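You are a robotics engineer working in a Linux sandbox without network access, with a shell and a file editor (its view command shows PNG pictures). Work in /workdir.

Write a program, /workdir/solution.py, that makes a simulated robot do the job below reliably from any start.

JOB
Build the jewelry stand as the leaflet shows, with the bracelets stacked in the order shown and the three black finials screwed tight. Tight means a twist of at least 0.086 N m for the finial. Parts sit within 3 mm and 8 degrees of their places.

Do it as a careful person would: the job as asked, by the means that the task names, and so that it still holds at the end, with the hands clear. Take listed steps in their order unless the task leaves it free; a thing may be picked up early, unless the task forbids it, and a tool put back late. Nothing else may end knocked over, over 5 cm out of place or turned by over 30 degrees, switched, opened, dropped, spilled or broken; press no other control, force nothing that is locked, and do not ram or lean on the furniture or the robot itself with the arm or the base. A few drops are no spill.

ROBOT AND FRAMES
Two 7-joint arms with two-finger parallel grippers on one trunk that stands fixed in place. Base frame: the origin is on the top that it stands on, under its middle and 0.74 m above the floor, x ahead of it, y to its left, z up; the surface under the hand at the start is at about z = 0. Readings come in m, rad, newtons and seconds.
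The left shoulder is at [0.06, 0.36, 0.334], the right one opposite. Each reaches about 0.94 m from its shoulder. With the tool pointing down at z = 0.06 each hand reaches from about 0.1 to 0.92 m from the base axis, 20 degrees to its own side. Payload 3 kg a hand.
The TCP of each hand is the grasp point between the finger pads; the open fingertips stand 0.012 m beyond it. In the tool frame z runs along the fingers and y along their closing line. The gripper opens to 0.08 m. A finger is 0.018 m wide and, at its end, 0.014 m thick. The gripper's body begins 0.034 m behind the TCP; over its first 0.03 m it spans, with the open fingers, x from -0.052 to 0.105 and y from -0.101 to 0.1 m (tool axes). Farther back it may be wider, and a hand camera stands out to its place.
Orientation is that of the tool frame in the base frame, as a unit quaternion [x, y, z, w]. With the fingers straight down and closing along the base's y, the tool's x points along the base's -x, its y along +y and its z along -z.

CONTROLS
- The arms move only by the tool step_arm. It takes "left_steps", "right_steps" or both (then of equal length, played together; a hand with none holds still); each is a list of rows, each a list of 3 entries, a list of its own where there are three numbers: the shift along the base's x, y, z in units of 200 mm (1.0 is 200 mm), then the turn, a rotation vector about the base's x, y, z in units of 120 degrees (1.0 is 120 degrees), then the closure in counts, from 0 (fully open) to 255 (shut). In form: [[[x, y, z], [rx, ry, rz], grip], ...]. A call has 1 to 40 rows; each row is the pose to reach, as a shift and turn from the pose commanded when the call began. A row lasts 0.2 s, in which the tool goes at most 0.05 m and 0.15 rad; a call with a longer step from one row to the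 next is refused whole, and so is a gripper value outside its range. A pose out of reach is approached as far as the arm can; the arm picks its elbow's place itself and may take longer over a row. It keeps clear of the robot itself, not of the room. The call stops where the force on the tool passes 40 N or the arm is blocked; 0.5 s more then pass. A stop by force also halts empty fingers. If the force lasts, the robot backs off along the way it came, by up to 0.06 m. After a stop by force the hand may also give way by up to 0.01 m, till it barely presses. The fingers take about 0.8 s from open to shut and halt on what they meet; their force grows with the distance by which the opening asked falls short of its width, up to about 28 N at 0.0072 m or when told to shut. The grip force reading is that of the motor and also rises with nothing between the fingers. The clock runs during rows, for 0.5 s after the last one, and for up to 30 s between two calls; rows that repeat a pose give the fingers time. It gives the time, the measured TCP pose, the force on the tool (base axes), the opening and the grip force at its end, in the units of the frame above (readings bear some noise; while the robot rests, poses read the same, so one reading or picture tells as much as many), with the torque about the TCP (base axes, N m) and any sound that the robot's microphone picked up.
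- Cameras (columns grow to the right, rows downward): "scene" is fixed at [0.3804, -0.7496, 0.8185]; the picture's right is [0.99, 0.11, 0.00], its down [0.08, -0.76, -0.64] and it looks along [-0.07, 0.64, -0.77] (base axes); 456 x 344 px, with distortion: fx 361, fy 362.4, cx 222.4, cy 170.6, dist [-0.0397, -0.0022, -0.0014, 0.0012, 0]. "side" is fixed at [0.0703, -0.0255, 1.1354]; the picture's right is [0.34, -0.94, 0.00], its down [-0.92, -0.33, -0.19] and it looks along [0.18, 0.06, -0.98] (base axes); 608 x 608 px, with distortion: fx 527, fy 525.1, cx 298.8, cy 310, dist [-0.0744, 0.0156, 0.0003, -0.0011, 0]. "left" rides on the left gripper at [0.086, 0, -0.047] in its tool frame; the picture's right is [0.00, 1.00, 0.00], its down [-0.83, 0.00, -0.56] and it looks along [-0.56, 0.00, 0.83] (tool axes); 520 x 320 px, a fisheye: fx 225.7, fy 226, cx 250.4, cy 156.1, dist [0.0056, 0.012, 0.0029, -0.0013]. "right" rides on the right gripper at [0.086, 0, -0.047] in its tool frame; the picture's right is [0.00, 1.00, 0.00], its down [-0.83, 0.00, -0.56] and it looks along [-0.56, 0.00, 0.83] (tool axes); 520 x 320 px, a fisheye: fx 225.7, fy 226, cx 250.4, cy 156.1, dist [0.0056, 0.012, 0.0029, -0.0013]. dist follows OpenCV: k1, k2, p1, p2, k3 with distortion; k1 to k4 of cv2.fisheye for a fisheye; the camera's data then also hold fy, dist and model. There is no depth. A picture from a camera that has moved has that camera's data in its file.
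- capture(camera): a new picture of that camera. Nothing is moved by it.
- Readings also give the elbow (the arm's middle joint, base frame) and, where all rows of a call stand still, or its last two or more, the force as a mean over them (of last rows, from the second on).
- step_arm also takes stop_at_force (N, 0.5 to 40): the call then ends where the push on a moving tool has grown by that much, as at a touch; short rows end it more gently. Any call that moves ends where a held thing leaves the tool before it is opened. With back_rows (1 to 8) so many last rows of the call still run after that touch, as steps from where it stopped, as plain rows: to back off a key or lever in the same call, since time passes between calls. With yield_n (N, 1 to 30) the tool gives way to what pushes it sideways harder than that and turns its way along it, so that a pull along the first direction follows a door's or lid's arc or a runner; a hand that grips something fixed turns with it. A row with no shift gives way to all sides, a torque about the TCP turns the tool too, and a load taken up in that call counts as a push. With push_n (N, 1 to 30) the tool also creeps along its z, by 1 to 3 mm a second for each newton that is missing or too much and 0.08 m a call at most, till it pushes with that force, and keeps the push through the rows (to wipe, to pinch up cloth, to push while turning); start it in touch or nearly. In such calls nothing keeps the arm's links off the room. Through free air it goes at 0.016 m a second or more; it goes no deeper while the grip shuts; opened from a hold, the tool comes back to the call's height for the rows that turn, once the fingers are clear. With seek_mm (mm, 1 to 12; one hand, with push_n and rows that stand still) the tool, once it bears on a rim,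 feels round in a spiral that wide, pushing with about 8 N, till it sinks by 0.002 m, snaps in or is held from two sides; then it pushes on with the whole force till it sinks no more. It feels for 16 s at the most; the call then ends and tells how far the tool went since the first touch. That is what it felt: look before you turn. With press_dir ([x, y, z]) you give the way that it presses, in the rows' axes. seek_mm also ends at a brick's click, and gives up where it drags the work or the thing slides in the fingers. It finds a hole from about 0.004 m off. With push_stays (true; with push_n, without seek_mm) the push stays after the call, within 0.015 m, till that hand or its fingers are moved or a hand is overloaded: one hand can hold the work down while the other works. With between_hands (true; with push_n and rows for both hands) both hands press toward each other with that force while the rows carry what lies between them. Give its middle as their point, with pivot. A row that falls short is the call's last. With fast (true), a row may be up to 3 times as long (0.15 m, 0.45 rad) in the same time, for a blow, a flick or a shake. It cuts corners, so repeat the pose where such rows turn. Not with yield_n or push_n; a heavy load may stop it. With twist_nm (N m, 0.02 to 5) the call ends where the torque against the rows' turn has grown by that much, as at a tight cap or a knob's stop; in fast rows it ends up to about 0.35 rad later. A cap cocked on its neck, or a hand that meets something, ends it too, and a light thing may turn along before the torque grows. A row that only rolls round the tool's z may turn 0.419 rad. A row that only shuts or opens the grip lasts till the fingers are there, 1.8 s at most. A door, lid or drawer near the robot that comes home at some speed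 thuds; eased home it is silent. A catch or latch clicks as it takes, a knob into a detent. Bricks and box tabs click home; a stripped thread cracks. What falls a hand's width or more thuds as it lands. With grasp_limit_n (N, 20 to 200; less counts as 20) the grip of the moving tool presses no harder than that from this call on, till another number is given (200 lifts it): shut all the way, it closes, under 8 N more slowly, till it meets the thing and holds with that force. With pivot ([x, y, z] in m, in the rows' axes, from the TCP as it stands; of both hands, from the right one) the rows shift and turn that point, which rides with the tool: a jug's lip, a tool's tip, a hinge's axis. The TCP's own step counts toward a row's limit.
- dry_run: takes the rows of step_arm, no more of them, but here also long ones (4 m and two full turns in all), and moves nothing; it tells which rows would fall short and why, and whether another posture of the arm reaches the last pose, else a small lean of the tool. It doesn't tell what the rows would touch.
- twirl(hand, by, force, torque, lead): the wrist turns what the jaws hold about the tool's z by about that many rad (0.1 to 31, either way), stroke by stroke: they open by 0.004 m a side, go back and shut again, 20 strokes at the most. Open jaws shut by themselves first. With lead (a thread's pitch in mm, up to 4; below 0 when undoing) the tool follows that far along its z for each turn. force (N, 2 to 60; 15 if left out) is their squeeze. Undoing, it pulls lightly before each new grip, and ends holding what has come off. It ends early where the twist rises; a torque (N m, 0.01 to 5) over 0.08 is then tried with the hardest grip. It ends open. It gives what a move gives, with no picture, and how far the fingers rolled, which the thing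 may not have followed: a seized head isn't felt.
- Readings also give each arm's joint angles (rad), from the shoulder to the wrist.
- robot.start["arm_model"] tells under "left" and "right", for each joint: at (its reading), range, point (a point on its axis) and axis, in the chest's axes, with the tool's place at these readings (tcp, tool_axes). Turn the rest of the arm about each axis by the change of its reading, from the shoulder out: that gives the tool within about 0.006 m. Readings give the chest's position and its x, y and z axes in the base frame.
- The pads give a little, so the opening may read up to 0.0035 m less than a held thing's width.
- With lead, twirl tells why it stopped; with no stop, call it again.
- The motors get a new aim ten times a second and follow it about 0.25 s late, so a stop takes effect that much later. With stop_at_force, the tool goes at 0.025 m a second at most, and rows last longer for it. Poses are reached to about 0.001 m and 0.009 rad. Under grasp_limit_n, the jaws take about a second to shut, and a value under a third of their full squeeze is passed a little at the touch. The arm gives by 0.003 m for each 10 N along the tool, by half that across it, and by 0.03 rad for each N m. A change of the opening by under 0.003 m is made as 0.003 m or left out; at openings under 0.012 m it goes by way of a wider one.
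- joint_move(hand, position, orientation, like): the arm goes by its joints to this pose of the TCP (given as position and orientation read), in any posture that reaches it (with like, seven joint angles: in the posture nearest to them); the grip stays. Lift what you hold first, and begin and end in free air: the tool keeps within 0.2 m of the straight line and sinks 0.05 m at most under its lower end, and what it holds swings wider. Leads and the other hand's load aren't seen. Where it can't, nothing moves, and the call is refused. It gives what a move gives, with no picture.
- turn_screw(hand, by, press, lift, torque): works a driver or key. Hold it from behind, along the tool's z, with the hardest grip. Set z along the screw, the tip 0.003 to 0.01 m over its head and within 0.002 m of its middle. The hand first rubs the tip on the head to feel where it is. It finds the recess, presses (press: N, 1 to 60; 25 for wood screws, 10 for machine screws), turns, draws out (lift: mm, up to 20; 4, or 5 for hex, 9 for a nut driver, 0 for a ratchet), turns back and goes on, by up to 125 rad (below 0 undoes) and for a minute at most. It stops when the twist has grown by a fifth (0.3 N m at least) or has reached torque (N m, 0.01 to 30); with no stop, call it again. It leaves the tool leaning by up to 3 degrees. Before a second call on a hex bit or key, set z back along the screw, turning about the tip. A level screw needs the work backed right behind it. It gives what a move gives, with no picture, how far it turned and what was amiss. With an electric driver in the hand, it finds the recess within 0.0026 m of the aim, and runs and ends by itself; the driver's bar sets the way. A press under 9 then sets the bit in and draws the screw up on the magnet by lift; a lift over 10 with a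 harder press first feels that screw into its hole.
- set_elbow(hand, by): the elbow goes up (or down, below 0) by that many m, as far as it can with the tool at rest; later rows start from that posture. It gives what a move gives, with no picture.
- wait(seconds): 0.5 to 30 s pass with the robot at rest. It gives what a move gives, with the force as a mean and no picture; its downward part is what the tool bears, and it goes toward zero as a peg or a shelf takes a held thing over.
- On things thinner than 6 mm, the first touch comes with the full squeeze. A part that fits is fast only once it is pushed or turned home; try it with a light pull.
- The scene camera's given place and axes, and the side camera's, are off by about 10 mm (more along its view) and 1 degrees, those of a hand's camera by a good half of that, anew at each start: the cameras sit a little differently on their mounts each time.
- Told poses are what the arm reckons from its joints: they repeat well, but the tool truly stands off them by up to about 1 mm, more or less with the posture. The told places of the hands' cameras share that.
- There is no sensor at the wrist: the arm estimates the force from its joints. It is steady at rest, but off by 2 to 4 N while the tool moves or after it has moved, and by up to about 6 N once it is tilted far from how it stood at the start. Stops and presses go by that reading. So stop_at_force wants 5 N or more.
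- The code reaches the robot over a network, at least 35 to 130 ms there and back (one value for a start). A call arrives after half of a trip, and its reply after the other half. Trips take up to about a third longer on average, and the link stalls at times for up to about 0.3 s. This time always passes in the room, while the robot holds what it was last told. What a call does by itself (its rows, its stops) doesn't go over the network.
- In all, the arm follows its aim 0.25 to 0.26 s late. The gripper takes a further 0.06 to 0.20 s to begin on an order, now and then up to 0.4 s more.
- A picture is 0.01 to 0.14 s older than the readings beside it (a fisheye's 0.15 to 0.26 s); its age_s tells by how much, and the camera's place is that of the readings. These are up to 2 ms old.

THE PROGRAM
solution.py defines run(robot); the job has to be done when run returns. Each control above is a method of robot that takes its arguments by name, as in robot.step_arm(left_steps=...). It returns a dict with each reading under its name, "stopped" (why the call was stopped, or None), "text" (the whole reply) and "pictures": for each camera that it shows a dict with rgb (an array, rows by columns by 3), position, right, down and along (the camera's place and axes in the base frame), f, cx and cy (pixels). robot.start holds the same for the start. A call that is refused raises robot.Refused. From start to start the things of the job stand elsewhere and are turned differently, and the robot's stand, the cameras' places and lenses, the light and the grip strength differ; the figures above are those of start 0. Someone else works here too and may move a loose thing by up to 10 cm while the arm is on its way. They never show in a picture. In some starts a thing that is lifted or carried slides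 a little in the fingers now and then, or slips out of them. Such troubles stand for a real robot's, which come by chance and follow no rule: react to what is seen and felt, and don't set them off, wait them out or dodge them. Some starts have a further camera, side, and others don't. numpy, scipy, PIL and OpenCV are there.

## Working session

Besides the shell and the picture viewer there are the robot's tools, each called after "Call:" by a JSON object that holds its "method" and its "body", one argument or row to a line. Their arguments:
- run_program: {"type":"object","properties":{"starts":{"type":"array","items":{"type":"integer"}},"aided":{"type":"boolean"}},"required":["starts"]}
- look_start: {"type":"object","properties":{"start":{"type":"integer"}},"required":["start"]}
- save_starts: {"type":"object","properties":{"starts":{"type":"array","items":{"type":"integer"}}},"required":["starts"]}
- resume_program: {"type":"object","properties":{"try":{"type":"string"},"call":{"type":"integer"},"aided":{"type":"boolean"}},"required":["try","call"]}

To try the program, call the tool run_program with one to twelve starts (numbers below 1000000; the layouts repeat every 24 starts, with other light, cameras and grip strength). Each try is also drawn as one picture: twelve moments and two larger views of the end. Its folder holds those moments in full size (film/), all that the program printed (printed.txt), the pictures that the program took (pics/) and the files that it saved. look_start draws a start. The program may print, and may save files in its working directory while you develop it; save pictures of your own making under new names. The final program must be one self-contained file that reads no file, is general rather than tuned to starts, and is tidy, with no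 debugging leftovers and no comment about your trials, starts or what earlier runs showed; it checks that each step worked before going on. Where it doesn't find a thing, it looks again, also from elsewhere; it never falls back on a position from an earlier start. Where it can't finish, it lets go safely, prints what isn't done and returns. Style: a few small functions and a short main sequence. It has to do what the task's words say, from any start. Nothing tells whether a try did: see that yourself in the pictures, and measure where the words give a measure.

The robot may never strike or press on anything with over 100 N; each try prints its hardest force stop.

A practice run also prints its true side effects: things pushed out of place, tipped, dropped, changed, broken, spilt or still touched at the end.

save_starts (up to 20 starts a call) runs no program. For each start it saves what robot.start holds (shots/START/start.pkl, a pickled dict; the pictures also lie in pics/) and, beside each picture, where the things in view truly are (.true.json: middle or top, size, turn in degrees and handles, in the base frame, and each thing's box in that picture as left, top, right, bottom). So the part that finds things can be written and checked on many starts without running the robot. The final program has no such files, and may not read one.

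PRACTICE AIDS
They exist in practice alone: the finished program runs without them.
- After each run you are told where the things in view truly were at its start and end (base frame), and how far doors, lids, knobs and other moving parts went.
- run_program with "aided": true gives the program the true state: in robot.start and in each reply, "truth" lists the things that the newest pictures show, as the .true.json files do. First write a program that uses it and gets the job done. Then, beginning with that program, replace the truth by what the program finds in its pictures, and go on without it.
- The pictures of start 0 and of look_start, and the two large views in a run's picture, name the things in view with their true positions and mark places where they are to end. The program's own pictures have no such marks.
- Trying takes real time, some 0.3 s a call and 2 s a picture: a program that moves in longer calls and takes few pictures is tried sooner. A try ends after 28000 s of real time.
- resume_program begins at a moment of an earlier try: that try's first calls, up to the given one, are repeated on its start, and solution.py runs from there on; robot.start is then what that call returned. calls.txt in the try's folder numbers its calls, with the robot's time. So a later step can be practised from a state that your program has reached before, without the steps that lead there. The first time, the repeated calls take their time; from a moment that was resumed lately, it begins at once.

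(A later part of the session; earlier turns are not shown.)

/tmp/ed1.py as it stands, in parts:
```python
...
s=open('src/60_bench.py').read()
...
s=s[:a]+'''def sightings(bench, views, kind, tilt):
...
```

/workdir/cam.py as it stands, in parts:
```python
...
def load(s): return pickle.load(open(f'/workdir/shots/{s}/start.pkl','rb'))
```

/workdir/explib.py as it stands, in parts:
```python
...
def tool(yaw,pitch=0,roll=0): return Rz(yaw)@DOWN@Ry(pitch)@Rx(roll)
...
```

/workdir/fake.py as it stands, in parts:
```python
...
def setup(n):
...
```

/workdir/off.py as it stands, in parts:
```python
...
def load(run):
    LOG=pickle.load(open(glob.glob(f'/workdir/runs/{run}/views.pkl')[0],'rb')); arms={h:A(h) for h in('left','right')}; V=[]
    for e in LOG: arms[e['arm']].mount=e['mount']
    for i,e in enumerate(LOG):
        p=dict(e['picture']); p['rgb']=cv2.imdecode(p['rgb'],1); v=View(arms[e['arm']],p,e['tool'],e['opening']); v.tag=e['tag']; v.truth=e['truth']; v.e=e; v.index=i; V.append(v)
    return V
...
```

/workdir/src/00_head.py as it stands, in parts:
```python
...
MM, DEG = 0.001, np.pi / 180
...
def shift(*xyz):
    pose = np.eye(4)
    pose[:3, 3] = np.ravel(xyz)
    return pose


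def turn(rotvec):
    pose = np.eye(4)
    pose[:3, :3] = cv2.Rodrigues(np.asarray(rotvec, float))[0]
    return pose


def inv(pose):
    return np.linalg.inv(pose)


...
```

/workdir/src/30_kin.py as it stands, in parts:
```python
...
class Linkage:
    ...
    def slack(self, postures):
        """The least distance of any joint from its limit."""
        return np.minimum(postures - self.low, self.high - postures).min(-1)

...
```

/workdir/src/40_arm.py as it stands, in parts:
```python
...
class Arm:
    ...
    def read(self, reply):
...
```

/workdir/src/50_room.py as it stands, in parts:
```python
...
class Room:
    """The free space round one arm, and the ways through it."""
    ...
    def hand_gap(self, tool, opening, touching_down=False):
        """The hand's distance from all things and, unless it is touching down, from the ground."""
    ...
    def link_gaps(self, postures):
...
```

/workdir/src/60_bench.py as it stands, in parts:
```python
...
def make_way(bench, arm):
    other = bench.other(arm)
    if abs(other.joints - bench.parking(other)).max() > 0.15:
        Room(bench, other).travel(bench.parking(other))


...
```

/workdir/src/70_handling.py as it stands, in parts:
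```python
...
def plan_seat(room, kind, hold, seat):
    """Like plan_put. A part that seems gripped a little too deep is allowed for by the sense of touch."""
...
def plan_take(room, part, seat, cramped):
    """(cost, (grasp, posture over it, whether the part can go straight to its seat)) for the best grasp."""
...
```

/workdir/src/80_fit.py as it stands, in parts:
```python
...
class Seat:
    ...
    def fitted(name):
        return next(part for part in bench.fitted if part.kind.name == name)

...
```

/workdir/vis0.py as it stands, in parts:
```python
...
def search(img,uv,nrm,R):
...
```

```bash
cd /workdir && grep -n "bracelet" runs/039_start95/printed.txt | head -5; sed -n '/^yellow brac\|^red brac\|^teal brac/,/^tall post/p' runs/039_start95/printed.txt | grep -v "stock\|base gain" | cut -c1-130 | head -70; echo ...; tail -42 runs/039_start95/printed.txt | cut -c1-130
```

```text
8:  seen red bracelet 0.10 [ 195. -317.   12.] 0;
9:  seen yellow bracelet 0.11 [ 236. -215.   13.] 1;
10:  seen teal bracelet 0.08 [ 427. -311.   14.] 1;
58:red bracelet right [ 195.42 -316.72   11.69]
65:red bracelet right [ 355.61 -223.04   14.  ]
red bracelet right [ 195.42 -316.72   11.69]
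  settle v46 fit 0.73 lean 1.5 off flat 1.0 [ 205.73 -319.28   13.98]
  hover v48 sure 0.36 pitch 44
  gripped [-0.11  0.48  0.3  -0.07  0.43 -0.12] [0.4 0.7 1.2] 0.0752 False
  hold v49 fit 0.61 alt 0.56 w 75.2 [ 0.65  0.05 -0.32 -0.05 -0.2  -0.05] 
  hold v50 fit 0.60 alt 0.54 w 75.2 [ 0.56  0.01 -0.08 -0.02 -0.48 -0.02] 
  set down [ 355.61 -223.04   14.45] lean 0 0.4411065081613777
red bracelet right [ 355.61 -223.04   14.  ]
  settle v51 fit 0.70 lean 1.4 off flat 1.2 [ 355.17 -222.86   13.74]
  hover v53 sure 0.46 pitch 12
  gripped [-0.15 -0.18  0.3  -0.06  0.01  0.09] [0.1 1.6 1.8] 0.0759 True
  hold v54 fit 0.80 alt 0.74 w 75.9 [-0.06 -0.09 -0.33 -0.11 -0.37 -0.02] 
  hold v55 fit 0.80 alt 0.74 w 75.9 [-0.14 -0.05 -0.24 -0.1  -0.53 -0.02] 
  carrier fit 0.82 [ 0.35  0.6  -0.01] v55
  peck left -0.3 [-0.9  2.1  0.5] [ 0.33 -0.03 -0.29  0.17 -0.26 -0.13]
  carrier fit 0.87 [ 0.74  0.25 -0.17] v57
  seated v57 sure 0.42 [-0.13 -0.2   0.23] 
  carrier fit 0.50 [-0.69  0.63 -1.36] v58
  seated v58 sure 0.14 [0.59 0.84 1.25] 
yellow bracelet left [ 236.09 -215.28   13.26]
  settle v62 fit 0.55 lean 0.9 off flat 1.0 [ 234.16 -215.21   13.63]
  hover v64 sure 0.55 pitch 12
  gripped [-0.3   0.29  0.6  -0.04 -0.03 -0.05] [1.7 0.9 0.8] 0.0752 True
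  hold v65 fit 0.83 alt 0.78 w 75.2 [-0.08  0.87  0.41  0.1  -0.59  0.01] 
  hold v66 fit 0.79 alt 0.73 w 75.2 [ 0.09  0.65  0.14  0.02 -0.   -0.01] 
  carrier fit 0.49 [ 0.18 -0.58 -0.75] v66
  peck left 0.4 [ 0.6 -0.2  1.9] [ 0.13 -0.28  0.43  0.65 -0.03  0.24]
  carrier fit 0.51 [-0.58  0.21 -1.01] v68
  seated v68 sure 0.44 [1.45 0.08 0.23] 
  carrier fit 0.51 [-0.24  1.11 -1.4 ] v69
  seated v69 sure 0.20 [ 1.1  -0.43 -0.23] 
teal bracelet right [ 427.13 -310.64   14.34]
  settle v73 fit 0.80 lean 1.1 off flat 0.9 [ 427.79 -312.27   14.13]
  hover v75 sure 0.45 pitch -12
  gripped [ 0.08  0.57  0.2  -0.01  0.06 -0.09] [-0.8  0.3  0.5] 0.0759 True
  hold v76 fit 0.75 alt 0.69 w 75.9 [ 0.97  0.11 -0.25  0.07 -0.25 -0.02] 
  hold v77 fit 0.80 alt 0.60 w 75.9 [ 1.16  0.   -0.31  0.01 -0.11 -0.01] 
  carrier fit 0.85 [ 1.09  0.01 -0.03] v77
  peck left 0.9 [-1.3  1.6  0.6] [-0.04  0.37  0.87 -0.02  0.04 -0.03]
  carrier fit 0.90 [ 1.05  0.31 -0.03] v79
  seated v79 sure 0.43 [0.61 0.64 0.6 ] 
  carrier fit 0.50 [-0.67  1.18 -0.4 ] v80
  seated v80 sure 0.12 [1.82 1.31 0.79] 
  carrier fit 0.51 [-0.37  1.43 -0.13] v84
  seated v84 sure 0.12 [1.5  0.91 0.86] 
tall post left [390.21 257.   111.  ]
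...
  peck left 4.1 [-0.2  3.8 -0.7] [ 0.19  0.08  4.07  0.21 -0.1  -0.01]
  peck left -0.2 [ 0.4  1.9 -0.6] [-0.25  0.65 -0.22  0.16  0.   -0.01]
0.34* 0.27* screw 1.5 -0.21
  carrier fit 0.56 [ 1.98  1.11 -2.2 ] v202
  seated v202 sure 0.08 [1.49 1.79 0.02] 
Trying again: the red bracelet does not show in the middle of the column.
  carrier fit 0.58 [ 1.57  1.08 -1.92] v206
  seated v206 sure 0.06 [0.94 1.81 0.  ] 
Trying again: the red bracelet does not show in the middle of the column.
  carrier fit 0.57 [ 1.93  1.04 -1.93] v210
  seated v210 sure 0.06 [0.21 0.76 0.  ] 
Trying again: the red bracelet does not show in the middle of the column.
  carrier fit 0.56 [ 1.75  0.78 -1.98] v214
  seated v214 sure 0.06 [ 0.09  1.03 -0.  ] 
Not done: the red bracelet does not show in the middle of the column.
  carrier fit 0.56 [ 1.05  0.71 -1.12] v218
  seated v218 sure 0.10 [-2.27 -1.54 -0.07] 
Trying again: the yellow bracelet does not show in the middle of the column.
  carrier fit 0.55 [ 1.09  1.01 -1.47] v222
  seated v222 sure 0.12 [-2.42 -1.49 -0.08] 
  carrier fit 0.56 [ 1.95  1.36 -1.96] v226
  seated v226 sure 0.22 [-0.17 -0.39  0.15] 
  carrier fit 0.62 [ 1.72  1.01 -1.32] v230
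  seated v230 sure 0.18 [3.69 3.03 0.36] 
  !! refused right [ 0.59 -0.3   0.01  1.8   0.    1.64 -0.37] [ 1.31  0.57 -0.09  1.62 -0.12  1.3  -0.41] [ 1.    0.59  0.29  1.6
  carrier fit 0.76 [0.95 0.05 0.4 ] v234
  seated v234 sure 0.30 [2.84 0.75 0.7 ] 
Trying again: the fitted teal bracelet is out of reach.
  carrier fit 0.58 [ 1.22  1.07 -1.32] v238
  seated v238 sure 0.21 [3.5  1.1  0.15] 
Trying again: the fitted teal bracelet is out of reach.
  carrier fit 0.60 [ 0.95  0.54 -1.14] v242
  seated v242 sure 0.15 [3.44 1.33 0.19] 
Trying again: the fitted teal bracelet is out of reach.
  carrier fit 0.60 [ 1.67  0.97 -1.64] v246
  seated v246 sure 0.16 [3.75 1.15 0.13] 
Not done: the fitted teal bracelet is out of reach.
  pinch 0.0092 [ 1.5  3.1 -0.2]
  pinch 0.0092 [ 0.1  2.4 -0.8]
  pinch 0.0092 [ 1.8 -0.9  0.7]
real 2960 s cpu 243 s views 250
                                                                                                                                  
```

```bash
cd /workdir && cat > br.py <<'E'
import re,sys,glob
for f in sorted(glob.glob(f'runs/{sys.argv[1]}_*/printed.txt'),key=lambda f:int(re.search(r'start(\d+)',f)[1])):
    L=open(f).read().split('\n'); out=[]; cur=None; end=max([i for i,l in enumerate(L) if 'screw' in l] or [1e9]); cf=''
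    for i,l in enumerate(L):
        m=re.match(r'(red|yellow|teal) bracelet (\w)',l)
        if m:
            if cur!=m[1]: out.append('\n   '+m[1][0].upper()+m[2])
            cur=m[1]
        elif re.match(r'tall post',l): cur=None
        if i==end: cur='end'; out.append('\n   END')
        m=re.match(r'  carrier fit (\S+)',l)
        if m: cf=m[1][2:]
        m=re.match(r'  seated v\d+ sure (\S+) \[\s*(\S+)\s+(\S+)',l)
        if m and cur: out.append('%s/%s(%.1f,%.1f)'%(cf,m[1][2:],float(m[2]),float(m[3])))
        if cur and 'out of reach' in l: out.append('OOR')
    print(re.search(r'start(\d+)',f)[1],re.findall(r'calibrated (\w)\w+ (0\.\d\d)',' '.join(L)),*out)
E
python br.py 039
```

```text
84 [('l', '0.82'), ('r', '0.76')] 
   Rl 75/33(-0.4,-1.2) 70/29(0.2,-1.5) 
   Yl 74/40(-0.1,-0.2) 68/21(0.4,-1.1) 
   Tr 72/35(0.5,0.5) 65/17(1.4,1.2) 68/18(0.5,0.6) 
   END 63/20(-0.1,-1.6) 57/18(0.6,-0.6) 60/21(-0.5,0.9)
85 [('l', '0.83'), ('r', '0.81')] 
   Rl 73/32(-0.3,-0.7) 79/34(0.3,-0.6) 
   Yr 89/48(1.3,-0.8) 77/34(1.3,-0.4) 
   Tr 87/33(0.5,0.5) 75/27(0.3,0.8) 
   END 76/35(0.2,-0.4) 79/08(1.4,0.1) 77/29(1.8,-0.5) OOR 78/24(1.3,0.2) 80/21(0.4,0.9)
86 [('l', '0.79'), ('r', '0.78')] 
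   Rl 82/40(0.6,-0.0) 74/30(-0.4,0.1) 
   Yr 78/43(0.4,-0.6) 73/42(-0.2,0.1) 
   Tr 82/35(0.3,0.2) 75/27(0.1,0.6) 
   END 72/24(-0.2,-0.1) 71/28(0.4,0.3) 75/24(0.4,0.7)
87 [('l', '0.78'), ('r', '0.79')] 
   Rr 83/39(-0.3,-0.4) 70/30(0.3,-0.1) 
   Yl 64/40(0.2,-0.6) 72/39(0.6,-1.2) 
   Tr 86/32(1.2,-0.0) 69/20(1.1,0.4) 
   END 68/32(0.2,0.0) 65/26(-0.1,-0.6) 68/37(1.1,0.1)
88 [('l', '0.78'), ('r', '0.82')] 
   Rr 83/36(0.5,0.0) 75/35(0.2,0.5) 
   Yl 74/29(-0.0,-0.3) 75/44(0.2,-0.5) 
   Tr 84/33(0.5,0.0) 74/30(0.3,0.2) 
   END 72/21(0.2,0.7) 72/27(0.6,-0.6) 69/30(0.4,0.3)
89 [('l', '0.79'), ('r', '0.80')] 
   Rl 73/27(-0.3,0.3) 77/31(-0.1,0.0) 
   Yl 76/35(-0.3,-0.6) 75/43(-0.5,-0.9) 
   Tr 86/33(0.2,0.0) 77/28(0.2,0.4) 
   END 73/19(-0.3,-0.2) 70/26(-0.2,-0.9) 77/22(0.3,0.6)
90 [('l', '0.82'), ('r', '0.80')] 
   Rr 86/39(0.3,-0.1) 79/29(0.4,0.3) 
   Yl 76/36(-1.0,0.3) 75/38(-1.1,0.1) 
   Tr 85/34(0.4,0.3) 85/23(1.1,0.9) 
   END 72/29(0.5,0.4) 78/16(-1.1,-0.1) 83/18(1.1,0.8)
91 [('l', '0.81'), ('r', '0.80')] 
   Rl 64/33(0.9,-1.6) 68/27(1.2,-1.4) OOR 65/26(1.2,-1.6) 69/31(0.3,-0.3) 
   Yr 86/49(-0.0,0.0) 70/27(0.5,0.3) 
   Tr 86/40(0.2,1.0) 69/19(0.8,1.2) 
   END 66/17(0.8,-0.4) 64/15(-1.4,-0.2) 70/28(-0.2,1.6)
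92 [('l', '0.83'), ('r', '0.80')] 
   Rl 86/36(-0.7,0.2) 78/30(-0.7,0.5) 
   Yl 74/36(0.0,0.1) 76/36(-0.1,-0.3) 
   Tr 87/39(-0.2,-0.2) 85/23(-0.1,0.3) 
   END 74/26(-0.2,0.8) 77/23(0.6,-0.1) 79/20(0.1,0.3)
93 [('l', '0.77'), ('r', '0.77')] 
   Rl 84/31(-0.2,1.3) 68/24(-0.6,0.9) 
   Yl 74/30(-0.5,0.3) 75/23(-0.1,-0.2) 
   Tr 84/34(0.3,0.6) 76/18(0.6,0.8) 
   END 64/19(-0.1,0.6) 62/05(0.0,-0.3) 62/06(0.1,-0.5) 64/09(-0.2,-0.4) 67/12(0.4,-0.1) 69/22(0.2,0.7)
94 [('l', '0.81'), ('r', '0.78')] 
   Rr 82/35(-0.0,-1.0) 71/31(0.3,-0.4) 
   Yl 72/37(-0.4,-0.4) 73/33(-0.2,-0.4) 
   Tr 84/35(0.2,-0.1) 70/19(0.4,-0.1) 
   END 66/23(0.0,-0.4) 65/20(0.3,0.2) 63/31(-0.3,0.6)
95 [('l', '0.78'), ('r', '0.82')] 
   Rr 87/42(-0.1,-0.2) 50/14(0.6,0.8) 
   Yl 51/44(1.4,0.1) 51/20(1.1,-0.4) 
   Tr 90/43(0.6,0.6) 50/12(1.8,1.3) 51/12(1.5,0.9) 
   END 56/08(1.5,1.8) 58/06(0.9,1.8) 57/06(0.2,0.8) 56/06(0.1,1.0) 56/10(-2.3,-1.5) 55/12(-2.4,-1.5) 56/22(-0.2,-0.4) 62/18(3.7,3.0) 76/30(2.8,0.8) OOR 58/21(3.5,1.1) OOR 60/15(3.4,1.3) OOR 60/16(3.8,1.1) OOR
```

```bash
cd /workdir && sed -n 1,94p src/20_vision.py; ls -la runs/*/views.pkl | awk '{print $9}' | sed 's/runs\///; s/\/views.pkl//' | tr '\n' ' '
```

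```text
# ------------------------------------------------------------------ pictures

def ramp(value, none, full):
    return np.clip((value - none) / (full - none), 0, 1)


class View:
    """A picture of a hand's camera, with the pose of the tool that took it."""

    def __init__(self, arm, picture, tool, opening):
        self.arm, self.picture, self.tool, self.opening = arm, picture, tool, opening
        self.light = cv2.GaussianBlur((np.float32(picture["rgb"]) / 255) ** 2.2, (0, 0), 0.6)
        self.maps = {}

    @property
    def eye(self):
        return self.tool @ self.arm.mount

    def pixels(self, points):
        lens, local = self.picture, carried(inv(self.eye), points)
        angle = np.arctan2(norm(local[:, :2]), local[:, 2])
        spread = angle * np.polyval([*lens["dist"][::-1], 1], np.minimum(angle, 1.5) ** 2)
        return unit(local[:, :2]) * spread[:, None] * [lens["f"], lens["fy"]] + [lens["cx"], lens["cy"]]

    def sees(self, points, others=()):
        """Which points lie in the picture with neither the hand nor another body in front."""
        lens, pixels = self.picture, self.pixels(points)
        shown = (((pixels > 3) & (pixels < np.subtract(self.light.shape[1::-1], 4))).all(1)
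                 & (norm(pixels - [lens["cx"], lens["cy"]]) < 1.06 * lens["f"]))
        hand = [Body(FINGER, self.tool @ turn(side * Z) @ shift(0, self.opening / 2, 0)) for side in (0, np.pi)]
        for body in [*hand, Body(PALM, self.tool), *others]:
            shown[shown] = ~body.hides(place(self.eye), points[shown])
        return shown

    def likeness(self, colour):
        """How well each pixel agrees with a material's colour, from 0 to 1."""
        if colour not in self.maps:
            r, g, b = np.log(255 * self.light ** (1 / 2.2) + 8).transpose(2, 0, 1)
            red, yellow = r - g, g - b
            mat = (red < -0.03) & (red > -0.3) & (yellow > 0.15) & (g > 4.3)
            if mat.sum() > 2000:
                red, yellow = red - np.median(red[mat]) - 0.13, yellow - np.median(yellow[mat]) + 0.30
            bright = np.maximum(r, g)
            lit = ramp(bright - np.percentile(bright, 70), -1.0, -0.5)
            gold = ramp(yellow, 0.48, 0.75) * ramp(red, -0.08, 0.02) * ramp(red, 0.95, 0.75)
            self.maps[colour] = np.float32({
                "mat": ramp(red, 0.1, -0.05) * ramp(red, -0.45, -0.3) * ramp(yellow, 0.12, 0.2),
                "marble": ramp(red, -0.08, -0.02) * ramp(red, 0.26, 0.19) * ramp(yellow, 0.32, 0.23) * lit,
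                "brass": np.maximum(gold, 0.5 * ramp(g, 5.45, 5.55)),
                "yellow": gold,
                "red": ramp(red, 0.45, 0.8) * ramp(yellow, -0.15, 0) * ramp(red - yellow, 0.1, 0.3),
                "teal": ramp(red, -0.22, -0.5),
                "pink": ramp(red - yellow, 0, 0.15) * ramp(red, 0.15, 0.27) * ramp(red, 0.75, 0.6)
                * ramp(yellow, -0.15, -0.05),
                "purple": ramp(red - yellow, 0, 0.25) * ramp(yellow + 0.25 * lit, 0.25, 0.1),
                "black": ramp(bright - np.percentile(bright, 70), -0.65, -1.0) * ramp(red, -0.06, 0.02)
                * ramp(red, 0.45, 0.3) * ramp(yellow, 0.55, 0.4) * ramp(yellow, -0.15, -0.05),
            }[colour])
        return self.maps[colour]


def sampled(image, pixels):
    pixels = np.float32(pixels)
    return cv2.remap(image, pixels[..., 0], pixels[..., 1], cv2.INTER_CUBIC)


def coloured(points, colour, views, others=()):
    """How well the points agree with a colour in the views that see them."""
    values = np.concatenate([sampled(view.likeness(colour), view.pixels(points)[None])[0][view.sees(points, others)]
                             for view in views])
    return values.sum() / max(1, len(values))


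def agreement(points, colour, views, others):
    """For each of a table of points, how well the views that see it agree on a colour there."""
    total, weight = 0, 0.3
    for view in views:
        shown = view.sees(points.reshape(-1, 3), others).reshape(points.shape[:2])
        pixels = view.pixels(points.reshape(-1, 3)).reshape(*shown.shape, 2)
        total, weight = total + shown * sampled(view.likeness(colour), pixels), weight + shown
    return total / weight


def edge_matches(body, view, reach, by_colour, others):
    """Points on the body's edges, how far out (px) the picture has each edge, how clearly, and its length."""
    points, along, out = body.shape.edges_seen(carried(inv(body.pose), place(view.eye)), by_colour)
    points, along, out = carried(body.pose, points), along @ body.pose[:3, :3].T, out @ body.pose[:3, :3].T
    shown = view.sees(points, others)
    if not shown.any():
        return np.zeros((0, 3)), np.zeros((0, 3)), np.zeros(0), np.zeros(0), np.zeros(0)
    points, along, out = points[shown], along[shown], out[shown]
    pixels = view.pixels(points)
    rates = np.stack([(view.pixels(points + 1e-5 * axis) - pixels) / 1e-5 for axis in (X, Y, Z)], axis=2)
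    tangent = unit(np.einsum("nij,nj->ni", rates, along))
007_start0 007_start1 007_start10 007_start13 007_start15 007_start2 008_start11 008_start4 011_start1 011_start11 012_start1 012_start11 013_start11 015_start1 016_start1 017_start1 018_start1 019_start0 019_start11 019_start6 021_start3 022_start1 022_start12 022_start13 022_start14 022_start17 022_start19 022_start5 022_start8 023_start13 023_start17 023_start19 023_start5 023_start8 024_start32 024_start35 024_start37 024_start38 024_start44 024_start45 024_start46 025_start47 026_start26 026_start27 026_start29 026_start31 026_start33 026_start34 027_start60 027_start61 027_start67 027_start68 027_start69 027_start70 027_start71 028_start66 029_start17 029_start9 030_start17 030_start18 030_start6 030_start9 032_start55 035_start78 037_start17 037_start19 037_start22 037_start23 038_start19 038_start22 038_start23 
```

```bash
cd /workdir && cat src/40_arm.py; sed -n '/^bar/,/^finial/p' runs/039_start89/printed.txt | grep -v "stock\|base gain\|carrier\|leaflet\|hover" | cut -c1-130 | head -60; grep -B6 -A3 "out of reach" runs/039_start86/printed.txt | cut -c1-330 | head -24
```

```text
# ------------------------------------------------------------------ one arm

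WIDE = 0.08
# The hand as boxes in the tool's frame (mm): low and high x, y and z.
HAND_BOXES = [(-24, 24, -103, 103, -45, -33.5), (-33, 33, -105, 105, -104, -42), (-54, -30, -19, 19, -84, -42.5),
              (30, 85, -12, 12, -99, -62), (76, 106, -20, 20, -75, -47), (85, 116, -20, 20, -87, -59),
              (-45, 45, -45, 45, -160, -96), (-72, -20, -72, 72, -155, -118), (-8, 8, -97, 97, -125, -104)]
FINGER_BOXES = [(-9, 9, 0, 14, -8, 12), (-10.5, 10.5, 0, 21, -20, -5), (-11, 11, 0, 27, -36, -18)]
# The links as balls: the joint that they ride on, their middle and their radius (mm).
LINK_BALLS = [(1, 0, 60, 0, 75), (1, 0, -60, 0, 75), (1, 0, 0, 110, 75), (1, 0, 0, 210, 70),
              (3, 0, 50, 0, 72), (3, 0, -50, 0, 72), (3, -82, 0, 100, 70), (3, -82, 0, 190, 75), (3, -82, 0, 280, 90),
              (4, 0, 55, 0, 62), (4, 0, -55, 0, 62), (6, 0, 0, -35, 58), (6, 0, 0, 40, 55)]
HAND_BALLS = [(6, 0, y, 140, 55) for y in (-70, 0, 70)] + [(6, 90, 0, 140, 45), (6, 0, 0, 190, 60)]
BALLS = LINK_BALLS + HAND_BALLS


def hand_boxes(opening):
    """The hand's boxes as low and high corners."""
    hand, finger = (np.reshape(boxes, (-1, 3, 2)).transpose(0, 2, 1) * MM for boxes in (HAND_BOXES, FINGER_BOXES))
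    finger = finger + opening / 2 * Y
    return np.sort(np.r_[hand, finger, finger * [1, -1, 1]], axis=1)


def hand_corners(opening):
    return hand_boxes(opening)[:, list(product((0, 1), repeat=3)), range(3)].reshape(-1, 3)


class Arm:
    """The controls and readings of one arm, and what it holds."""

    def __init__(self, robot, name):
        self.robot, self.name = robot, name
        self.linkage = Linkage(robot.start["arm_model"][name], robot.start["chest position"])
        self.closure, self.load, self.well_held = 0, None, False
        self.gripped = self.hold = None  # the load's pose in the hand, as it was gripped and as last seen
        self.read(robot.start)
        self.hover = self.tool
        eye = np.eye(4)
        eye[:3] = np.transpose([robot.start["pictures"][name][key] for key in ("right", "down", "along", "position")])
        self.mount = inv(self.tool) @ eye

    def read(self, reply):
        self.tool = shift(reply[f"{self.name}_position"])
        self.tool[:3, :3] = Rotation.from_quat(reply[f"{self.name}_orientation"]).as_matrix()
        self.joints = np.array(reply[f"{self.name}_joint angles"])
        self.force = np.array(reply[f"{self.name}_ft_force"])
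        self.opening = reply[f"{self.name}_gripper_width"]
        if self.load:
            self.load.pose = self.tool @ self.hold

    def call(self, control, **arguments):
        try:
            reply = getattr(self.robot, control)(**arguments)
        except self.robot.Refused as refusal:
            raise Refusal(f"{control} was refused: {refusal}")
        self.read(reply)
        if self.load and self.opening < 0.4 * self.load.kind.width * MM:
            lost, self.load = self.load, None
            lost.pose, lost.fallen = shift((MAT_TOP * MM - lost.skin[:, 2].min()) * Z) @ lost.pose, True
            raise Slip(f"the {lost.kind.name} slipped out of the fingers")
        return reply

    def steps(self, steps, openings=None, **options):
        rows = []
        for i, step in enumerate(steps):
            if openings:
                self.closure = int(np.clip(255 * (1 - openings[i] / WIDE), 0, 255))
            rows.append([(step[:3] / 0.2).tolist(), (step[3:] / (120 * DEG)).tolist(), self.closure])
        return self.call("step_arm", **{f"{self.name}_steps": rows}, **options)

    def slide(self, tool, pace=0.02, **options):
        """Go straight to a pose, by so many metres a row."""
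        step = step_between(self.tool, tool)
        count = min(40, int(max(norm(step[:3]) / pace, norm(step[3:]) / 0.12)) + 1)
        return self.steps([step * (i + 1) / count for i in range(count)], **options)

    def swing(self, posture):
        tool = self.linkage.frames(posture)[2][0]
        self.call("joint_move", hand=self.name, position=place(tool).tolist(), like=posture.tolist(),
                  orientation=Rotation.from_matrix(tool[:3, :3]).as_quat().tolist())

    def is_at(self, tool):
        return norm(place(tool - self.tool)) < 6 * MM and norm(turn_between(self.tool, tool)) < 2 * DEG

    def grip(self, opening):
        self.steps([np.zeros(6)], [opening])

    def look(self):
        self.call("wait", seconds=0.5)
        return View(self, self.robot.capture(camera=self.name)["pictures"][self.name], self.tool, self.opening)

    def balls(self, postures, table):
        """The middles of the balls in each posture, and their radii."""
        axes, origins, _ = self.linkage.frames(postures)
        middles = [origins[joint] + axes[joint] @ np.multiply(middle, MM) for joint, *middle, _ in table]
        return np.stack(middles, axis=1), np.array(table)[:, 4] * MM


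bar left [379.36 361.24  20.24]
  settle v100 fit 0.60 lean 6.1 off flat 7.8 [380.08 361.56  20.47]
  gripped [-0.13 -0.24  0.31  0.05 -0.17  0.24] [-0.7  1.8  1.3] 0.0177 False
  set down [ 256.8  -225.09   15.84] lean 4 0.31146879000823813
bar left [ 256.8  -225.09   15.  ]
  settle v107 fit 0.64 lean 1.3 off flat 1.3 [ 256.22 -224.72   15.74]
  gripped [-0.33 -0.95 -0.2   0.1  -0.06 -0.1 ] [0.3 0.4 0.2] 0.0177 True
  peck left -0.8 [-0.9  1.6 -0.3] [-0.44 -0.18 -0.84 -0.02 -0.19  0.08]
  seated v115 sure 0.26 [-0.95 -0.15  0.12] 
bar left [257.82 469.9   13.36]
  settle v116 fit 0.68 lean 5.9 off flat 5.0 [258.46 469.67  13.25]
  gripped [ 0.3   0.14 -0.07 -0.    0.14 -0.21] [-0.3  1.8  0.9] 0.009 False
  set down [ 256.74 -225.05   16.15] lean 5 0.3084314330955816
bar left [ 256.74 -225.05   15.  ]
  settle v123 fit 0.65 lean 1.3 off flat 0.9 [ 256.   -224.94   15.64]
  gripped [-0.09 -0.5  -0.5   0.06  0.1   0.29] [-0.4  2.   0.7] 0.0177 True
  set down [ 256.59 -225.75   15.1 ] lean 0 0.001076399972110148
bar left [ 256.59 -225.75   15.  ]
  settle v130 fit 0.66 lean 0.2 off flat 0.3 [ 256.61 -225.35   15.22]
  gripped [ 0.09  0.14 -0.6   0.1  -0.06 -0.27] [-1.1  0.8  0. ] 0.0177 True
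  set down [ 256.37 -224.94   14.9 ] lean 0 -0.29892360002788804
Trying again: the bar has been put down again and again.
bar left [ 256.37 -224.94   15.  ]
  settle v143 fit 0.65 lean 0.5 off flat 0.6 [ 256.39 -224.87   15.54]
  gripped [-0.2  -0.63 -0.8   0.24 -0.27 -0.  ] [-0.2  3.1  0.9] 0.0177 True
  set down [ 282.23 -200.28   15.09] lean 0 -0.29892360002788804
Trying again: the bar has been put down again and again.
bar left [ 282.23 -200.28   15.  ]
  settle v156 fit 0.70 lean 0.7 off flat 0.5 [ 282.11 -199.98   15.36]
  gripped [ 0.11  0.07 -0.9  -0.27 -0.24 -0.1 ] [-1.5  1.3 -0.5] 0.0177 True
  set down [ 306.81 -200.01   15.  ] lean 0 -0.4989236000278868
Trying again: the bar has been put down again and again.
bar right [ 306.81 -200.01   15.  ]
  settle v169 fit 0.63 lean 0.9 off flat 1.0 [ 306.97 -200.16   15.53]
  gripped [-0.58 -0.43 -0.02 -0.08 -0.07 -0.08] [-2.3  0.9 -0.3] 0.0177 True
  peck left -1.1 [ 0.  -0.8  5.4] [ 0.22  0.43 -1.06  0.36 -0.4   0.28]
  seated v177 sure 0.29 [-0.07  0.6  -0.17] 
bar right [228.57 235.15  14.95]
  settle v178 fit 0.67 lean 2.0 off flat 1.3 [229.56 234.47  15.58]
  gripped [ 0.3   0.58  0.1  -0.11  0.   -0.04] [ 0.3  1.9 -0.3] 0.0177 True
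  peck left -1.0 [0.6 0.  4.7] [ 0.12  1.03 -1.    0.29 -0.11 -0.25]
  seated v186 sure 0.37 [ 0.16  0.02 -0.24] 
finial left [425.77 510.21  12.3 ]
  carrier fit 0.65 [-0.22  0.79 -0.  ] v131
  seated v131 sure 0.22 [ 0.44 -0.2   0.22] 
bar left [215.64 282.57  16.01]
  settle v132 fit 0.63 lean 11.7 off flat 14.9 [215.84 282.6   16.78]
  hover v136 sure 0.31 pitch 44
  gripped [ 0.31 -0.25 -0.76  0.02  0.23 -0.03] [0.4 3.4 1.6] 0.0095 False
  ## left step_arm t862 v139 left hand out of reach, approached as far as the arm can: row 14 (row 14: the arm is stretched; short by 0.003 m and 0.0 rad) | left joints allow a turn about the tool's z of: [3.84, -1.92] | head pan, tilt: [0.192, 1.115]
  set down [ 256.21 -198.56   33.25] lean 9 14.73575072534079
Trying again: something lies where the bar was to be put down.
  base gain False [-1.1   0.01  0.   -0.   -0.   -0.23]
  leaflet fit 0.68 [-1.77 -0.31  0.02] [-1.77 -0.29]
  stock bar 0.32 fini 0.40 fini 0.47 fini 0.50
  ## left step_arm t908 v146 left hand out of reach, approached as far as the arm can: row 15 (row 15: the arm is stretched; short by 0.003 m and 0.0 rad) | left joints allow a turn about the tool's z of: [3.84, -1.92] | head pan, tilt: [0.192, 1.115]
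  set down [ 256.06 -199.09   31.84] lean 9 13.335750725340784
Trying again: something lies where the bar was to be put down.
  base gain False [-1.08  0.15  0.   -0.   -0.   -0.28]
```

```bash
cd /workdir && cat src/30_kin.py; grep -h "stretched" runs/0[23]*/printed.txt | wc -l; grep -l "stretched" runs/0[23]*/printed.txt; python - <<'E'
import pickle
s=pickle.load(open('shots/0/start.pkl','rb'))
for j in s['arm_model']['left']['joints'] if 'joints' in s['arm_model']['left'] else s['arm_model']['left']: print(j)
E
cat t3.py
```

```text
# ------------------------------------------------------------------ the arm's joints

UPPER_ARM, FOREARM = np.array([0.0825, 0, 0.316]), np.array([-0.0825, 0, 0.384])
WRIST_OFFSET, TOOL_LENGTH = 0.088, 0.207


def spins(axis, angles):
    x, y, z = axis
    cross = np.array([[0, -z, y], [z, 0, -x], [-y, x, 0]])
    angles = np.asarray(angles)[:, None, None]
    return np.eye(3) + np.sin(angles) * cross + (1 - np.cos(angles)) * (cross @ cross)


def twist(postures):
    """How far the upper arm or the forearm is turned about its length."""
    return abs(postures[..., [2, 4]]).max(-1)


class Linkage:
    """Forward and inverse kinematics of one arm, for many postures at once."""

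    def __init__(self, model, chest):
        self.shoulder = np.add(model["point"][0], chest)
        self.low, self.high = np.transpose(model["range"])
        self.mirror = np.sign(model["axis"][0][2])
        self.signs = np.where(np.arange(7) % 2, 1, self.mirror)

    def frames(self, postures):
        """Each joint's axes and origin, and the tool's pose."""
        angles, axes = np.atleast_2d(postures) * self.signs, [np.eye(3)]
        for i in range(7):
            axes.append(axes[-1] @ spins(Y if i % 2 else Z, angles[:, i]))
        elbow = self.shoulder + axes[3] @ UPPER_ARM
        wrist = elbow + axes[4] @ FOREARM
        flange = wrist - WRIST_OFFSET * axes[6][..., 0]
        tools = np.tile(np.eye(4), (len(angles), 1, 1))
        tools[:, :3, :3], tools[:, :3, 3] = axes[7], flange + TOOL_LENGTH * axes[7][..., 2]
        return axes[1:], [self.shoulder + 0 * elbow] * 3 + [elbow, wrist, wrist, flange], tools

    def slack(self, postures):
        """The least distance of any joint from its limit."""
        return np.minimum(postures - self.low, self.high - postures).min(-1)

    def postures(self, tool):
        """Postures within the joints' ranges that put the tool at this pose."""
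        q7 = np.tile(np.linspace(self.low[6], self.high[6], 130) * self.mirror, 2)
        r6 = tool[:3, :3] @ spins(Z, -q7)
        reach = place(tool) - TOOL_LENGTH * tool[:3, 2] + WRIST_OFFSET * r6[..., 0] - self.shoulder
        a, b = norm(UPPER_ARM), norm(FOREARM)
        x, y, z = np.einsum("nij,ni->jn", r6, reach)
        with np.errstate(invalid="ignore"):
            q4 = (np.arccos((norm(reach) ** 2 - a * a - b * b) / (2 * a * b))
                  + np.arccos(UPPER_ARM @ FOREARM / (a * b)))
            seen = spins(Y, -q4) @ UPPER_ARM + FOREARM
            q6 = np.repeat([1, -1], 130) * np.arccos(seen[:, 2] / np.hypot(x, z)) - np.arctan2(x, z)
        q5 = np.arctan2(0, seen[:, 0]) - np.arctan2(y, np.cos(q6) * x + np.sin(q6) * z)
        r3 = r6 @ spins(Y, -q6) @ spins(Z, -q5) @ spins(Y, -q4)
        q = np.c_[np.arctan2(r3[:, 1, 2], r3[:, 0, 2]), np.arccos(np.clip(r3[:, 2, 2], -1, 1)),
                  np.arctan2(r3[:, 2, 1], -r3[:, 2, 0]), q4, q5, q6, q7]
        q = np.r_[q, q * [1, -1, 1, 1, 1, 1, 1] + [np.pi, 0, np.pi, 0, 0, 0, 0]] * self.signs
        q = self.low + (q - self.low) % (2 * np.pi)
        return q[self.slack(q) > 0]

    def followed(self, posture, tool, count=6):
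        """The postures passed while the tool goes straight to a pose with the least joint motion."""
        passed = [posture]
        for left in [*range(count, 0, -1), 1]:
            axes, origins, now = self.frames(passed[-1])
            about = np.array([axes[i][0, :, 1 if i % 2 else 2] for i in range(7)]) * self.signs[:, None]
            jacobian = np.c_[np.cross(about, place(now) - np.concatenate(origins)), about].T
            step = np.linalg.solve(jacobian @ jacobian.T + 1e-5 * np.eye(6), step_between(now[0], tool) / left)
            passed.append(passed[-1] + jacobian.T @ step)
        return np.array(passed)


4
runs/027_start56/printed.txt
runs/032_start51/printed.txt
runs/039_start86/printed.txt
at
range
point
axis
slides
tcp
tool_axes
from fake import *
import io,contextlib,off
for n in map(int,sys.argv[1:]):
    r,b=setup(n); t=time.time(); out=[]
    for seat in (s for step in instructions(b) for s in step):
        k=seat.kind; ps=[p for p in b.loose if p.kind is k]
        if not ps: continue
        p=ps[0]; o=k.name[:4]; arm=b.arms[0]
        try:
          with contextlib.redirect_stdout(io.StringIO()):
            for i in range(4):
                arm,p,_=choose(b,ps,seat) or choose(b,ps,seat,True) or Room(b,arm).travel(None); o+=arm.name[0].upper(); make_way(b,arm)
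                g,q,direct=plan_take(Room(b,arm,p),p,seat,False)[1] or plan_take(Room(b,arm,p),p,seat,True)[1] or Room(b,arm).travel(None); arm.grip(g.opening); Room(b,arm).travel(q); arm.slide(g.tool); arm.load,arm.hold=p,g.hold; arm.grip(k.width*MM); arm.slide(g.hover)
                pit=round(np.arcsin(g.tool[2,0])/DEG); o+=('p%d'%pit if pit else '')+('o%d'%(g.hold[0,3]*1000) if k.name=='bar' and abs(g.hold[0,3])>.012 else '')+('w%d'%(g.opening*1000) if g.opening>(k.width+14)*MM else '')
                room=Room(b,arm)
                pose,q=plan_seat(room,k,g.hold,seat)[1] if direct else plan_rest(room,k,g.hold,seat)
                room.travel(q); h=arm.tool; arm.slide(pose@inv(g.hold)); arm.load=None; arm.grip(min(.08,k.width*MM+.01)); arm.slide(h)
                if direct: break
                o+='[%d,%d l%d]'%(*p.middle[:2]*1000,lean(p.pose)/DEG); p.pose=b.upright(p); p.moves+=1
        except Trouble as e: o+=' !!%s %s load %s gap %.1f'%(e,p.middle*1000,bool(arm.load),Room(b,arm).gap(arm.joints)*1000); arm.load=None
        p.pose=seat.home; b.loose.remove(p); b.fitted.append(p)
        if len(o)>5: out.append(o)
    print(n,'sim %.0f cpu %.0f'%(r.t,time.time()-t),*out,flush=True)
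```

```bash
cd /workdir && cat > t19.py <<'E'
from fake import *
r,b=setup(17); 
for a in b.arms: make_way(b,a)
nb=0
for seat in (s for step in instructions(b) for s in step):
    k=seat.kind; p=[p for p in b.loose if p.kind is k][0]
    if k.name=='bar':
        nb+=1
        if nb==2: break
    p.pose=seat.home; b.loose.remove(p); b.fitted.append(p)
a=b.arms[0]
for yaw in range(0,180,30):
    p.pose=shift(.2565,-.225,.006)@turn(yaw*DEG*Z)
    cost,pl=plan_take(Room(b,a,p),p,seat,False)
    if not pl: print(yaw,None); continue
    g=pl[0]; print(yaw,'cost %.1f'%cost,pl[2],'pitch %.0f'%(np.arcsin(g.tool[2,0])/DEG),'h %.1f'%(inv(g.hold)[2,3]/MM),end=' ')
    a.load=p; room=Room(b,a)
    for dz in (0,-.5,.5,-1,1):
        hold=shift(0,0,dz*MM)@g.hold; a.hold=hold
        print('%.1f'%plan_seat(room,k,hold,seat)[0],end=' ')
    for dp in (-.3,.3):
        hold=turn(dp*DEG*Y)@g.hold; a.hold=hold
        print('%.1f'%plan_seat(room,k,hold,seat)[0],end=' ')
    a.hold=g.hold; pl=plan_seat(room,k,g.hold,seat)[1]
    if pl:
        T=pl[0]@inv(g.hold); print('gap %.1f hover %.1f'%(room.hand_gap(T,.028,True)/MM,room.hand_gap(shift(.044*Z)@T,.028)/MM),'slack %.2f link %.1f'%(a.linkage.slack(pl[1]),room.link_gaps(pl[1])[0]/MM),pl[1])
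    else: print()
    a.load=None
E
python t19.py; python -c "
import pickle
print(pickle.load(open('shots/0/start.pkl','rb'))['arm_model']['left']['range'])"; sed -n 110,199p src/50_room.py
```

```text
0 cost 1.5 True pitch -0 h 13.6 1.5 inf 1.4 inf 1.4 1.4 inf gap 1.6 hover 28.9 slack 0.54 link 30.0 [ 0.9 -0.1 -0.1  2.5 -0.   0.8 -0.8]
30 cost 1.5 True pitch -0 h 13.6 1.5 inf 1.4 inf 1.4 1.4 inf gap 1.6 hover 28.9 slack 0.54 link 30.0 [ 0.9 -0.1 -0.1  2.5 -0.   0.8 -0.8]
60 cost 1.5 True pitch -0 h 13.6 1.5 inf 1.4 inf 1.4 1.4 inf gap 1.6 hover 28.9 slack 0.54 link 30.0 [ 0.9 -0.1 -0.1  2.5 -0.   0.8 -0.8]
90 cost 1.5 True pitch -0 h 13.6 1.5 inf 1.4 inf 1.4 1.4 inf gap 1.6 hover 28.9 slack 0.54 link 30.0 [ 0.9 -0.1 -0.1  2.5 -0.   0.8 -0.8]
120 cost 1.5 True pitch -0 h 13.6 1.5 inf 1.4 inf 1.4 1.4 inf gap 1.6 hover 28.9 slack 0.54 link 30.0 [ 0.9 -0.1 -0.1  2.5 -0.   0.8 -0.8]
150 cost 1.5 True pitch -0 h 13.6 1.5 inf 1.4 inf 1.4 1.4 inf gap 1.6 hover 28.9 slack 0.54 link 30.0 [ 0.9 -0.1 -0.1  2.5 -0.   0.8 -0.8]
[[-2.86234, 2.86234], [-1.72788, 1.72788], [-2.86234, 2.86234], [0.10472, 3.03687], [-2.86234, 2.86234], [-0.57596, 3.12414], [-3.64774, 2.07694]]
    def bridges(self, start, goal):
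        """Postures to pass through that hold the tool over the line from one posture to another, or short of it."""
        linkage = self.arm.linkage
        first, last = linkage.frames(np.array([start, goal]))[2]
        stops = [linkage.followed(start + share * (goal - start),
                                  shift(-short, 0, up) @ nudged(first, share * step_between(first, last)))[-1]
                 for share, up, short in product((0.25, 0.5, 0.75), (0.03, 0.11, 0.22), (0, 0.11))]
        return [q for q in stops if linkage.slack(q) > 0.03 and twist(q) < 1.2 and self.gap(q) > 15 * MM]

    def way_out(self, posture, margin):
        """Postures that lead by small steps from a tight spot up into free air, untwisting the arm."""
        linkage, stops = self.arm.linkage, [posture]
        for step in CHANCE.normal([0, 0, 0.03, 0, 0, 0], [0.03, 0.03, 0.02, 0.12, 0.12, 0.2], (400, 6)):
            tool = linkage.frames(stops[-1])[2][0]
            untwisted = stops[-1] * (1 - 0.3 * CHANCE.random() * np.isin(range(7), (2, 4)))
            onward = linkage.followed(untwisted, nudged(tool, step), 2)[-1]
            if (tool[2, 3] < 0.42 and linkage.slack(onward) > 0.04 and twist(onward) < max(1.2, twist(stops[-1]))
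                    and self.gap(onward) > margin / 0.7 and self.passable(stops[-1], onward, margin)):
                stops.append(onward)
        return stops[1:]

    def chain(self, stops, margin):
        """The shortest clear chain of these postures from the second to the first. A load stays low over the mat."""
        spots = carried(inv(self.bench.mat.pose), place(self.arm.linkage.frames(stops)[2]))
        risks = bool(self.arm.load) * 15 * (spots[:, 2] + 2 * (abs(spots[:, 0] + 0.04) - 0.1).clip(0))
        lengths = 0.3 + norm(stops[:, None] - stops) + norm(spots[:, None] - spots) * (risks[:, None] + risks)
        clear = set()
        while True:
            onward, chain = dijkstra(lengths, indices=0, return_predecessors=True)[1], [1]
            if onward[1] < 0:
                return None
            while chain[-1]:
                a, b = chain[-1], onward[chain[-1]]
                if (a, b) not in clear and not self.passable(stops[a], stops[b], margin):
                    lengths[a, b] = lengths[b, a] = np.inf
                    break
                clear.add((a, b))
                chain.append(b)
            else:
                return stops[chain[1:]]

    def route(self, goal):
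        start = self.arm.joints
        stops, margin = [goal, start], max(0, 0.7 * min(self.gap(start), self.gap(goal)) - MM)
        for tries in range(7):
            chain = self.chain(np.array(stops), margin)
            if chain is not None:
                return chain
            if tries:
                margin -= 0.3 * max(0, margin - 7 * MM)
                stops += [q for q in CHANCE.choice(stops, (60, 2)).mean(1) if self.gap(q) > 15 * MM]
                stops += self.way_out(start, margin) + self.way_out(goal, margin)
            else:
                stops += self.stops(start) + self.stops(goal) + (self.bridges(start, goal) if self.arm.load else [])
        raise Trouble(f"the {self.arm.name} arm has no clear way")

    def go(self, posture):
        """Turn the joints evenly to a posture, or else lead the tool the same way. Tells whether either can be done."""
        arm, linkage, led = self.arm, self.arm.linkage, self.arm.joints[None]
        way = linkage.frames(np.linspace(arm.joints, posture, int(5 * abs(posture - arm.joints).max()) + 2))[2][1:]
        try:
            arm.swing(posture)
        except Refusal:
            for tool in way:
                led = np.r_[led, linkage.followed(led[-1], tool, 2)[-1:]]
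            print("  !! refused", arm.name, arm.joints, posture, led[-1])  # DEV
            gaps, astray = self.link_gaps(led), abs(led[-1] - posture)[3:].max() > 0.6
            if astray or linkage.slack(led[1:]).min() < 0 or gaps.min() < min(0, gaps[0]):
                return False
            for tool in way:
                if arm.slide(tool)["stopped"] or not arm.is_at(tool):
                    break
        finally:
            arm.hover = arm.tool
        if not arm.is_at(way[-1]):
            print("  !! short", step_between(arm.tool, way[-1]) / UNITS)  # DEV
            raise Trouble(f"the {arm.name} arm stopped on its way")
        return True

    def travel(self, goal):
        while goal is not None and len(self.refused) < 12:
            for posture in self.route(goal):
                if not self.go(posture):
                    self.refused.append(np.r_[self.arm.joints, posture])
                    break
            else:
                return
        raise Trouble(f"the {self.arm.name} arm cannot get there")
```

```bash
cd /workdir && cat rs.py e10.py; head -5 runs/039_start92/calls.txt; awk '/capture/{n++; if(n>=159&&n<=170) print n-1, $0}' runs/039_start92/calls.txt | cut -c1-100; head -24 runs/039_start92/printed.txt | cut -c1-150
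```

```text
# rs.py RUN VIEW : writes res.py (STATE at that view) and prints the call number to resume from
import sys,pickle,base64,re
run,i=sys.argv[1],int(sys.argv[2]); L=pickle.load(open(f'runs/{run}/views.pkl','rb')); e=L[i]
if 'model' not in e:
    s=pickle.load(open('shots/%s/start.pkl'%run.split('start')[1],'rb')); e['model']={k:s[k] for k in('arm_model','chest position')}
    e['mounts']=[[x['mount'] for x in L if x['arm']==h][-1] for h in('left','right')]; e['load']=[None,None]
open('res.py','w').write('STATE=%r\n'%base64.b64encode(pickle.dumps({k:e[k] for k in('model','mounts','load','bodies')})))
print([l for l in open(f'runs/{run}/calls.txt') if 'capture' in l][i-len(L)][:80])
# resume: restore, recover, and do the next STEPS open steps
STEPS=1
@wrap
def run(robot):
    bench=restore(robot); n=0
    for a in bench.arms: a.load=None; a.grip(WIDE)
    for seats in instructions(bench):
        for s in list(seats):
            for p in bench.fitted:
                if p.kind is s.kind and norm(place(p.pose-s.home))<.004: p.seat=s; seats.remove(s)
        if seats:
            if not n:
                bench.loose=[p for p in bench.loose if p.kind not in [s.kind for s in seats]]; recover(bench)
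            TAG[0]=seats[0].kind.name; fill(bench,seats); n+=1
            if n>=STEPS: break
    attempt(bench,stand_clear); print('DONE')
1 1.0 s step_arm
2 2.5 s step_arm
3 3.5 s step_arm
4 5.1 s step_arm
5 6.2 s wait
158 675 1015.6 s capture
159 678 1017.9 s capture
160 682 1026.5 s capture
161 687 1034.9 s capture
162 695 1046.6 s capture
163 698 1049.6 s capture
164 703 1056.3 s capture
165 706 1059.7 s capture
166 709 1062.5 s capture
167 712 1065.5 s capture
168 715 1073.9 s capture
169 718 1076.2 s capture
calibrated left 0.8355897351897003 [ 88.32  -2.79 -37.78] [345.84 150.27  26.2 ] 0.0754012827751601
calibrated right 0.8050773522441222 [ 95.31   1.65 -53.3 ] [345.46 150.04  25.59] 0.09612886629078256
leaflet 0.64 [163.08   3.04  -1.02  -0.     0.32  -0.93]
  stock
  seen column 0.18 [472. -10.  41.] 1; 0.07 [476. -20.  24.] 96;
  seen cone 0.28 [398. 319.  35.] 1; 0.21 [402. 371.  36.] 1; 0.05 [402. 371.  36.] 1; 0.05 [410. 388.  23.] 86; 0.07 [407. 334.  19.] 90; 0.01 [413. 
  seen cup 0.35 [462. 126.  14.] 2;
  seen red bracelet 0.20 [ 270. -170.   15.] 0;
  seen yellow bracelet 0.27 [287. -65.  15.] 1;
  seen teal bracelet 0.27 [ 439. -162.   13.] 1;
  seen bar 0.25 [307. 549.  16.] 3; 0.24 [493. 529.  16.] 2; 0.16 [306. 391.  21.] 4;
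  seen finial 0.25 [273. 595.  12.] 1; 0.24 [204. 462.  13.] 1; 0.24 [225. 604.  12.] 2; 0.03 [471.   5.  17.] 0;
cone left [398.2  318.81  35.22]
  settle v18 fit 0.88 lean 0.2 off flat 1.4 [396.91 319.18  36.37]
  hover v20 sure 0.57 pitch 22
  gripped [ 0.21 -0.4  -0.1   0.29 -0.19  0.15] [ 0.4 -1.3  1.1] 0.0265 True
  hold v21 fit 0.97 alt 0.91 w 26.5 [ 0.73  0.24 -1.46  0.03  0.01  0.01] 
  hold v22 fit 0.85 alt 0.79 w 26.5 [ 0.74  0.26 -1.45  0.05 -0.02  0.02] 
  carrier fit 0.81 [0.79 0.25 1.24] v22
  peck left 0.9 [-0.4 -1.9  2.3] [ 0.31 -0.12  0.94  0.11 -0.07 -0.02]
  carrier fit 0.75 [0.71 0.63 0.82] v24
  seated v24 sure 0.64 [-0.01 -0.72  0.32] 
cone left [401.86 371.05  35.63]
  settle v25 fit 0.86 lean 0.8 off flat 1.4 [400.7  371.62  36.17]
```

Call:
{"method": "save_starts", "body": {
  "starts": [92]
}}

```text
shots/92: start.pkl, pics/000_scene.true.json, pics/000_right.true.json, pics/000_left.true.json, pics/000_side.true.json
```

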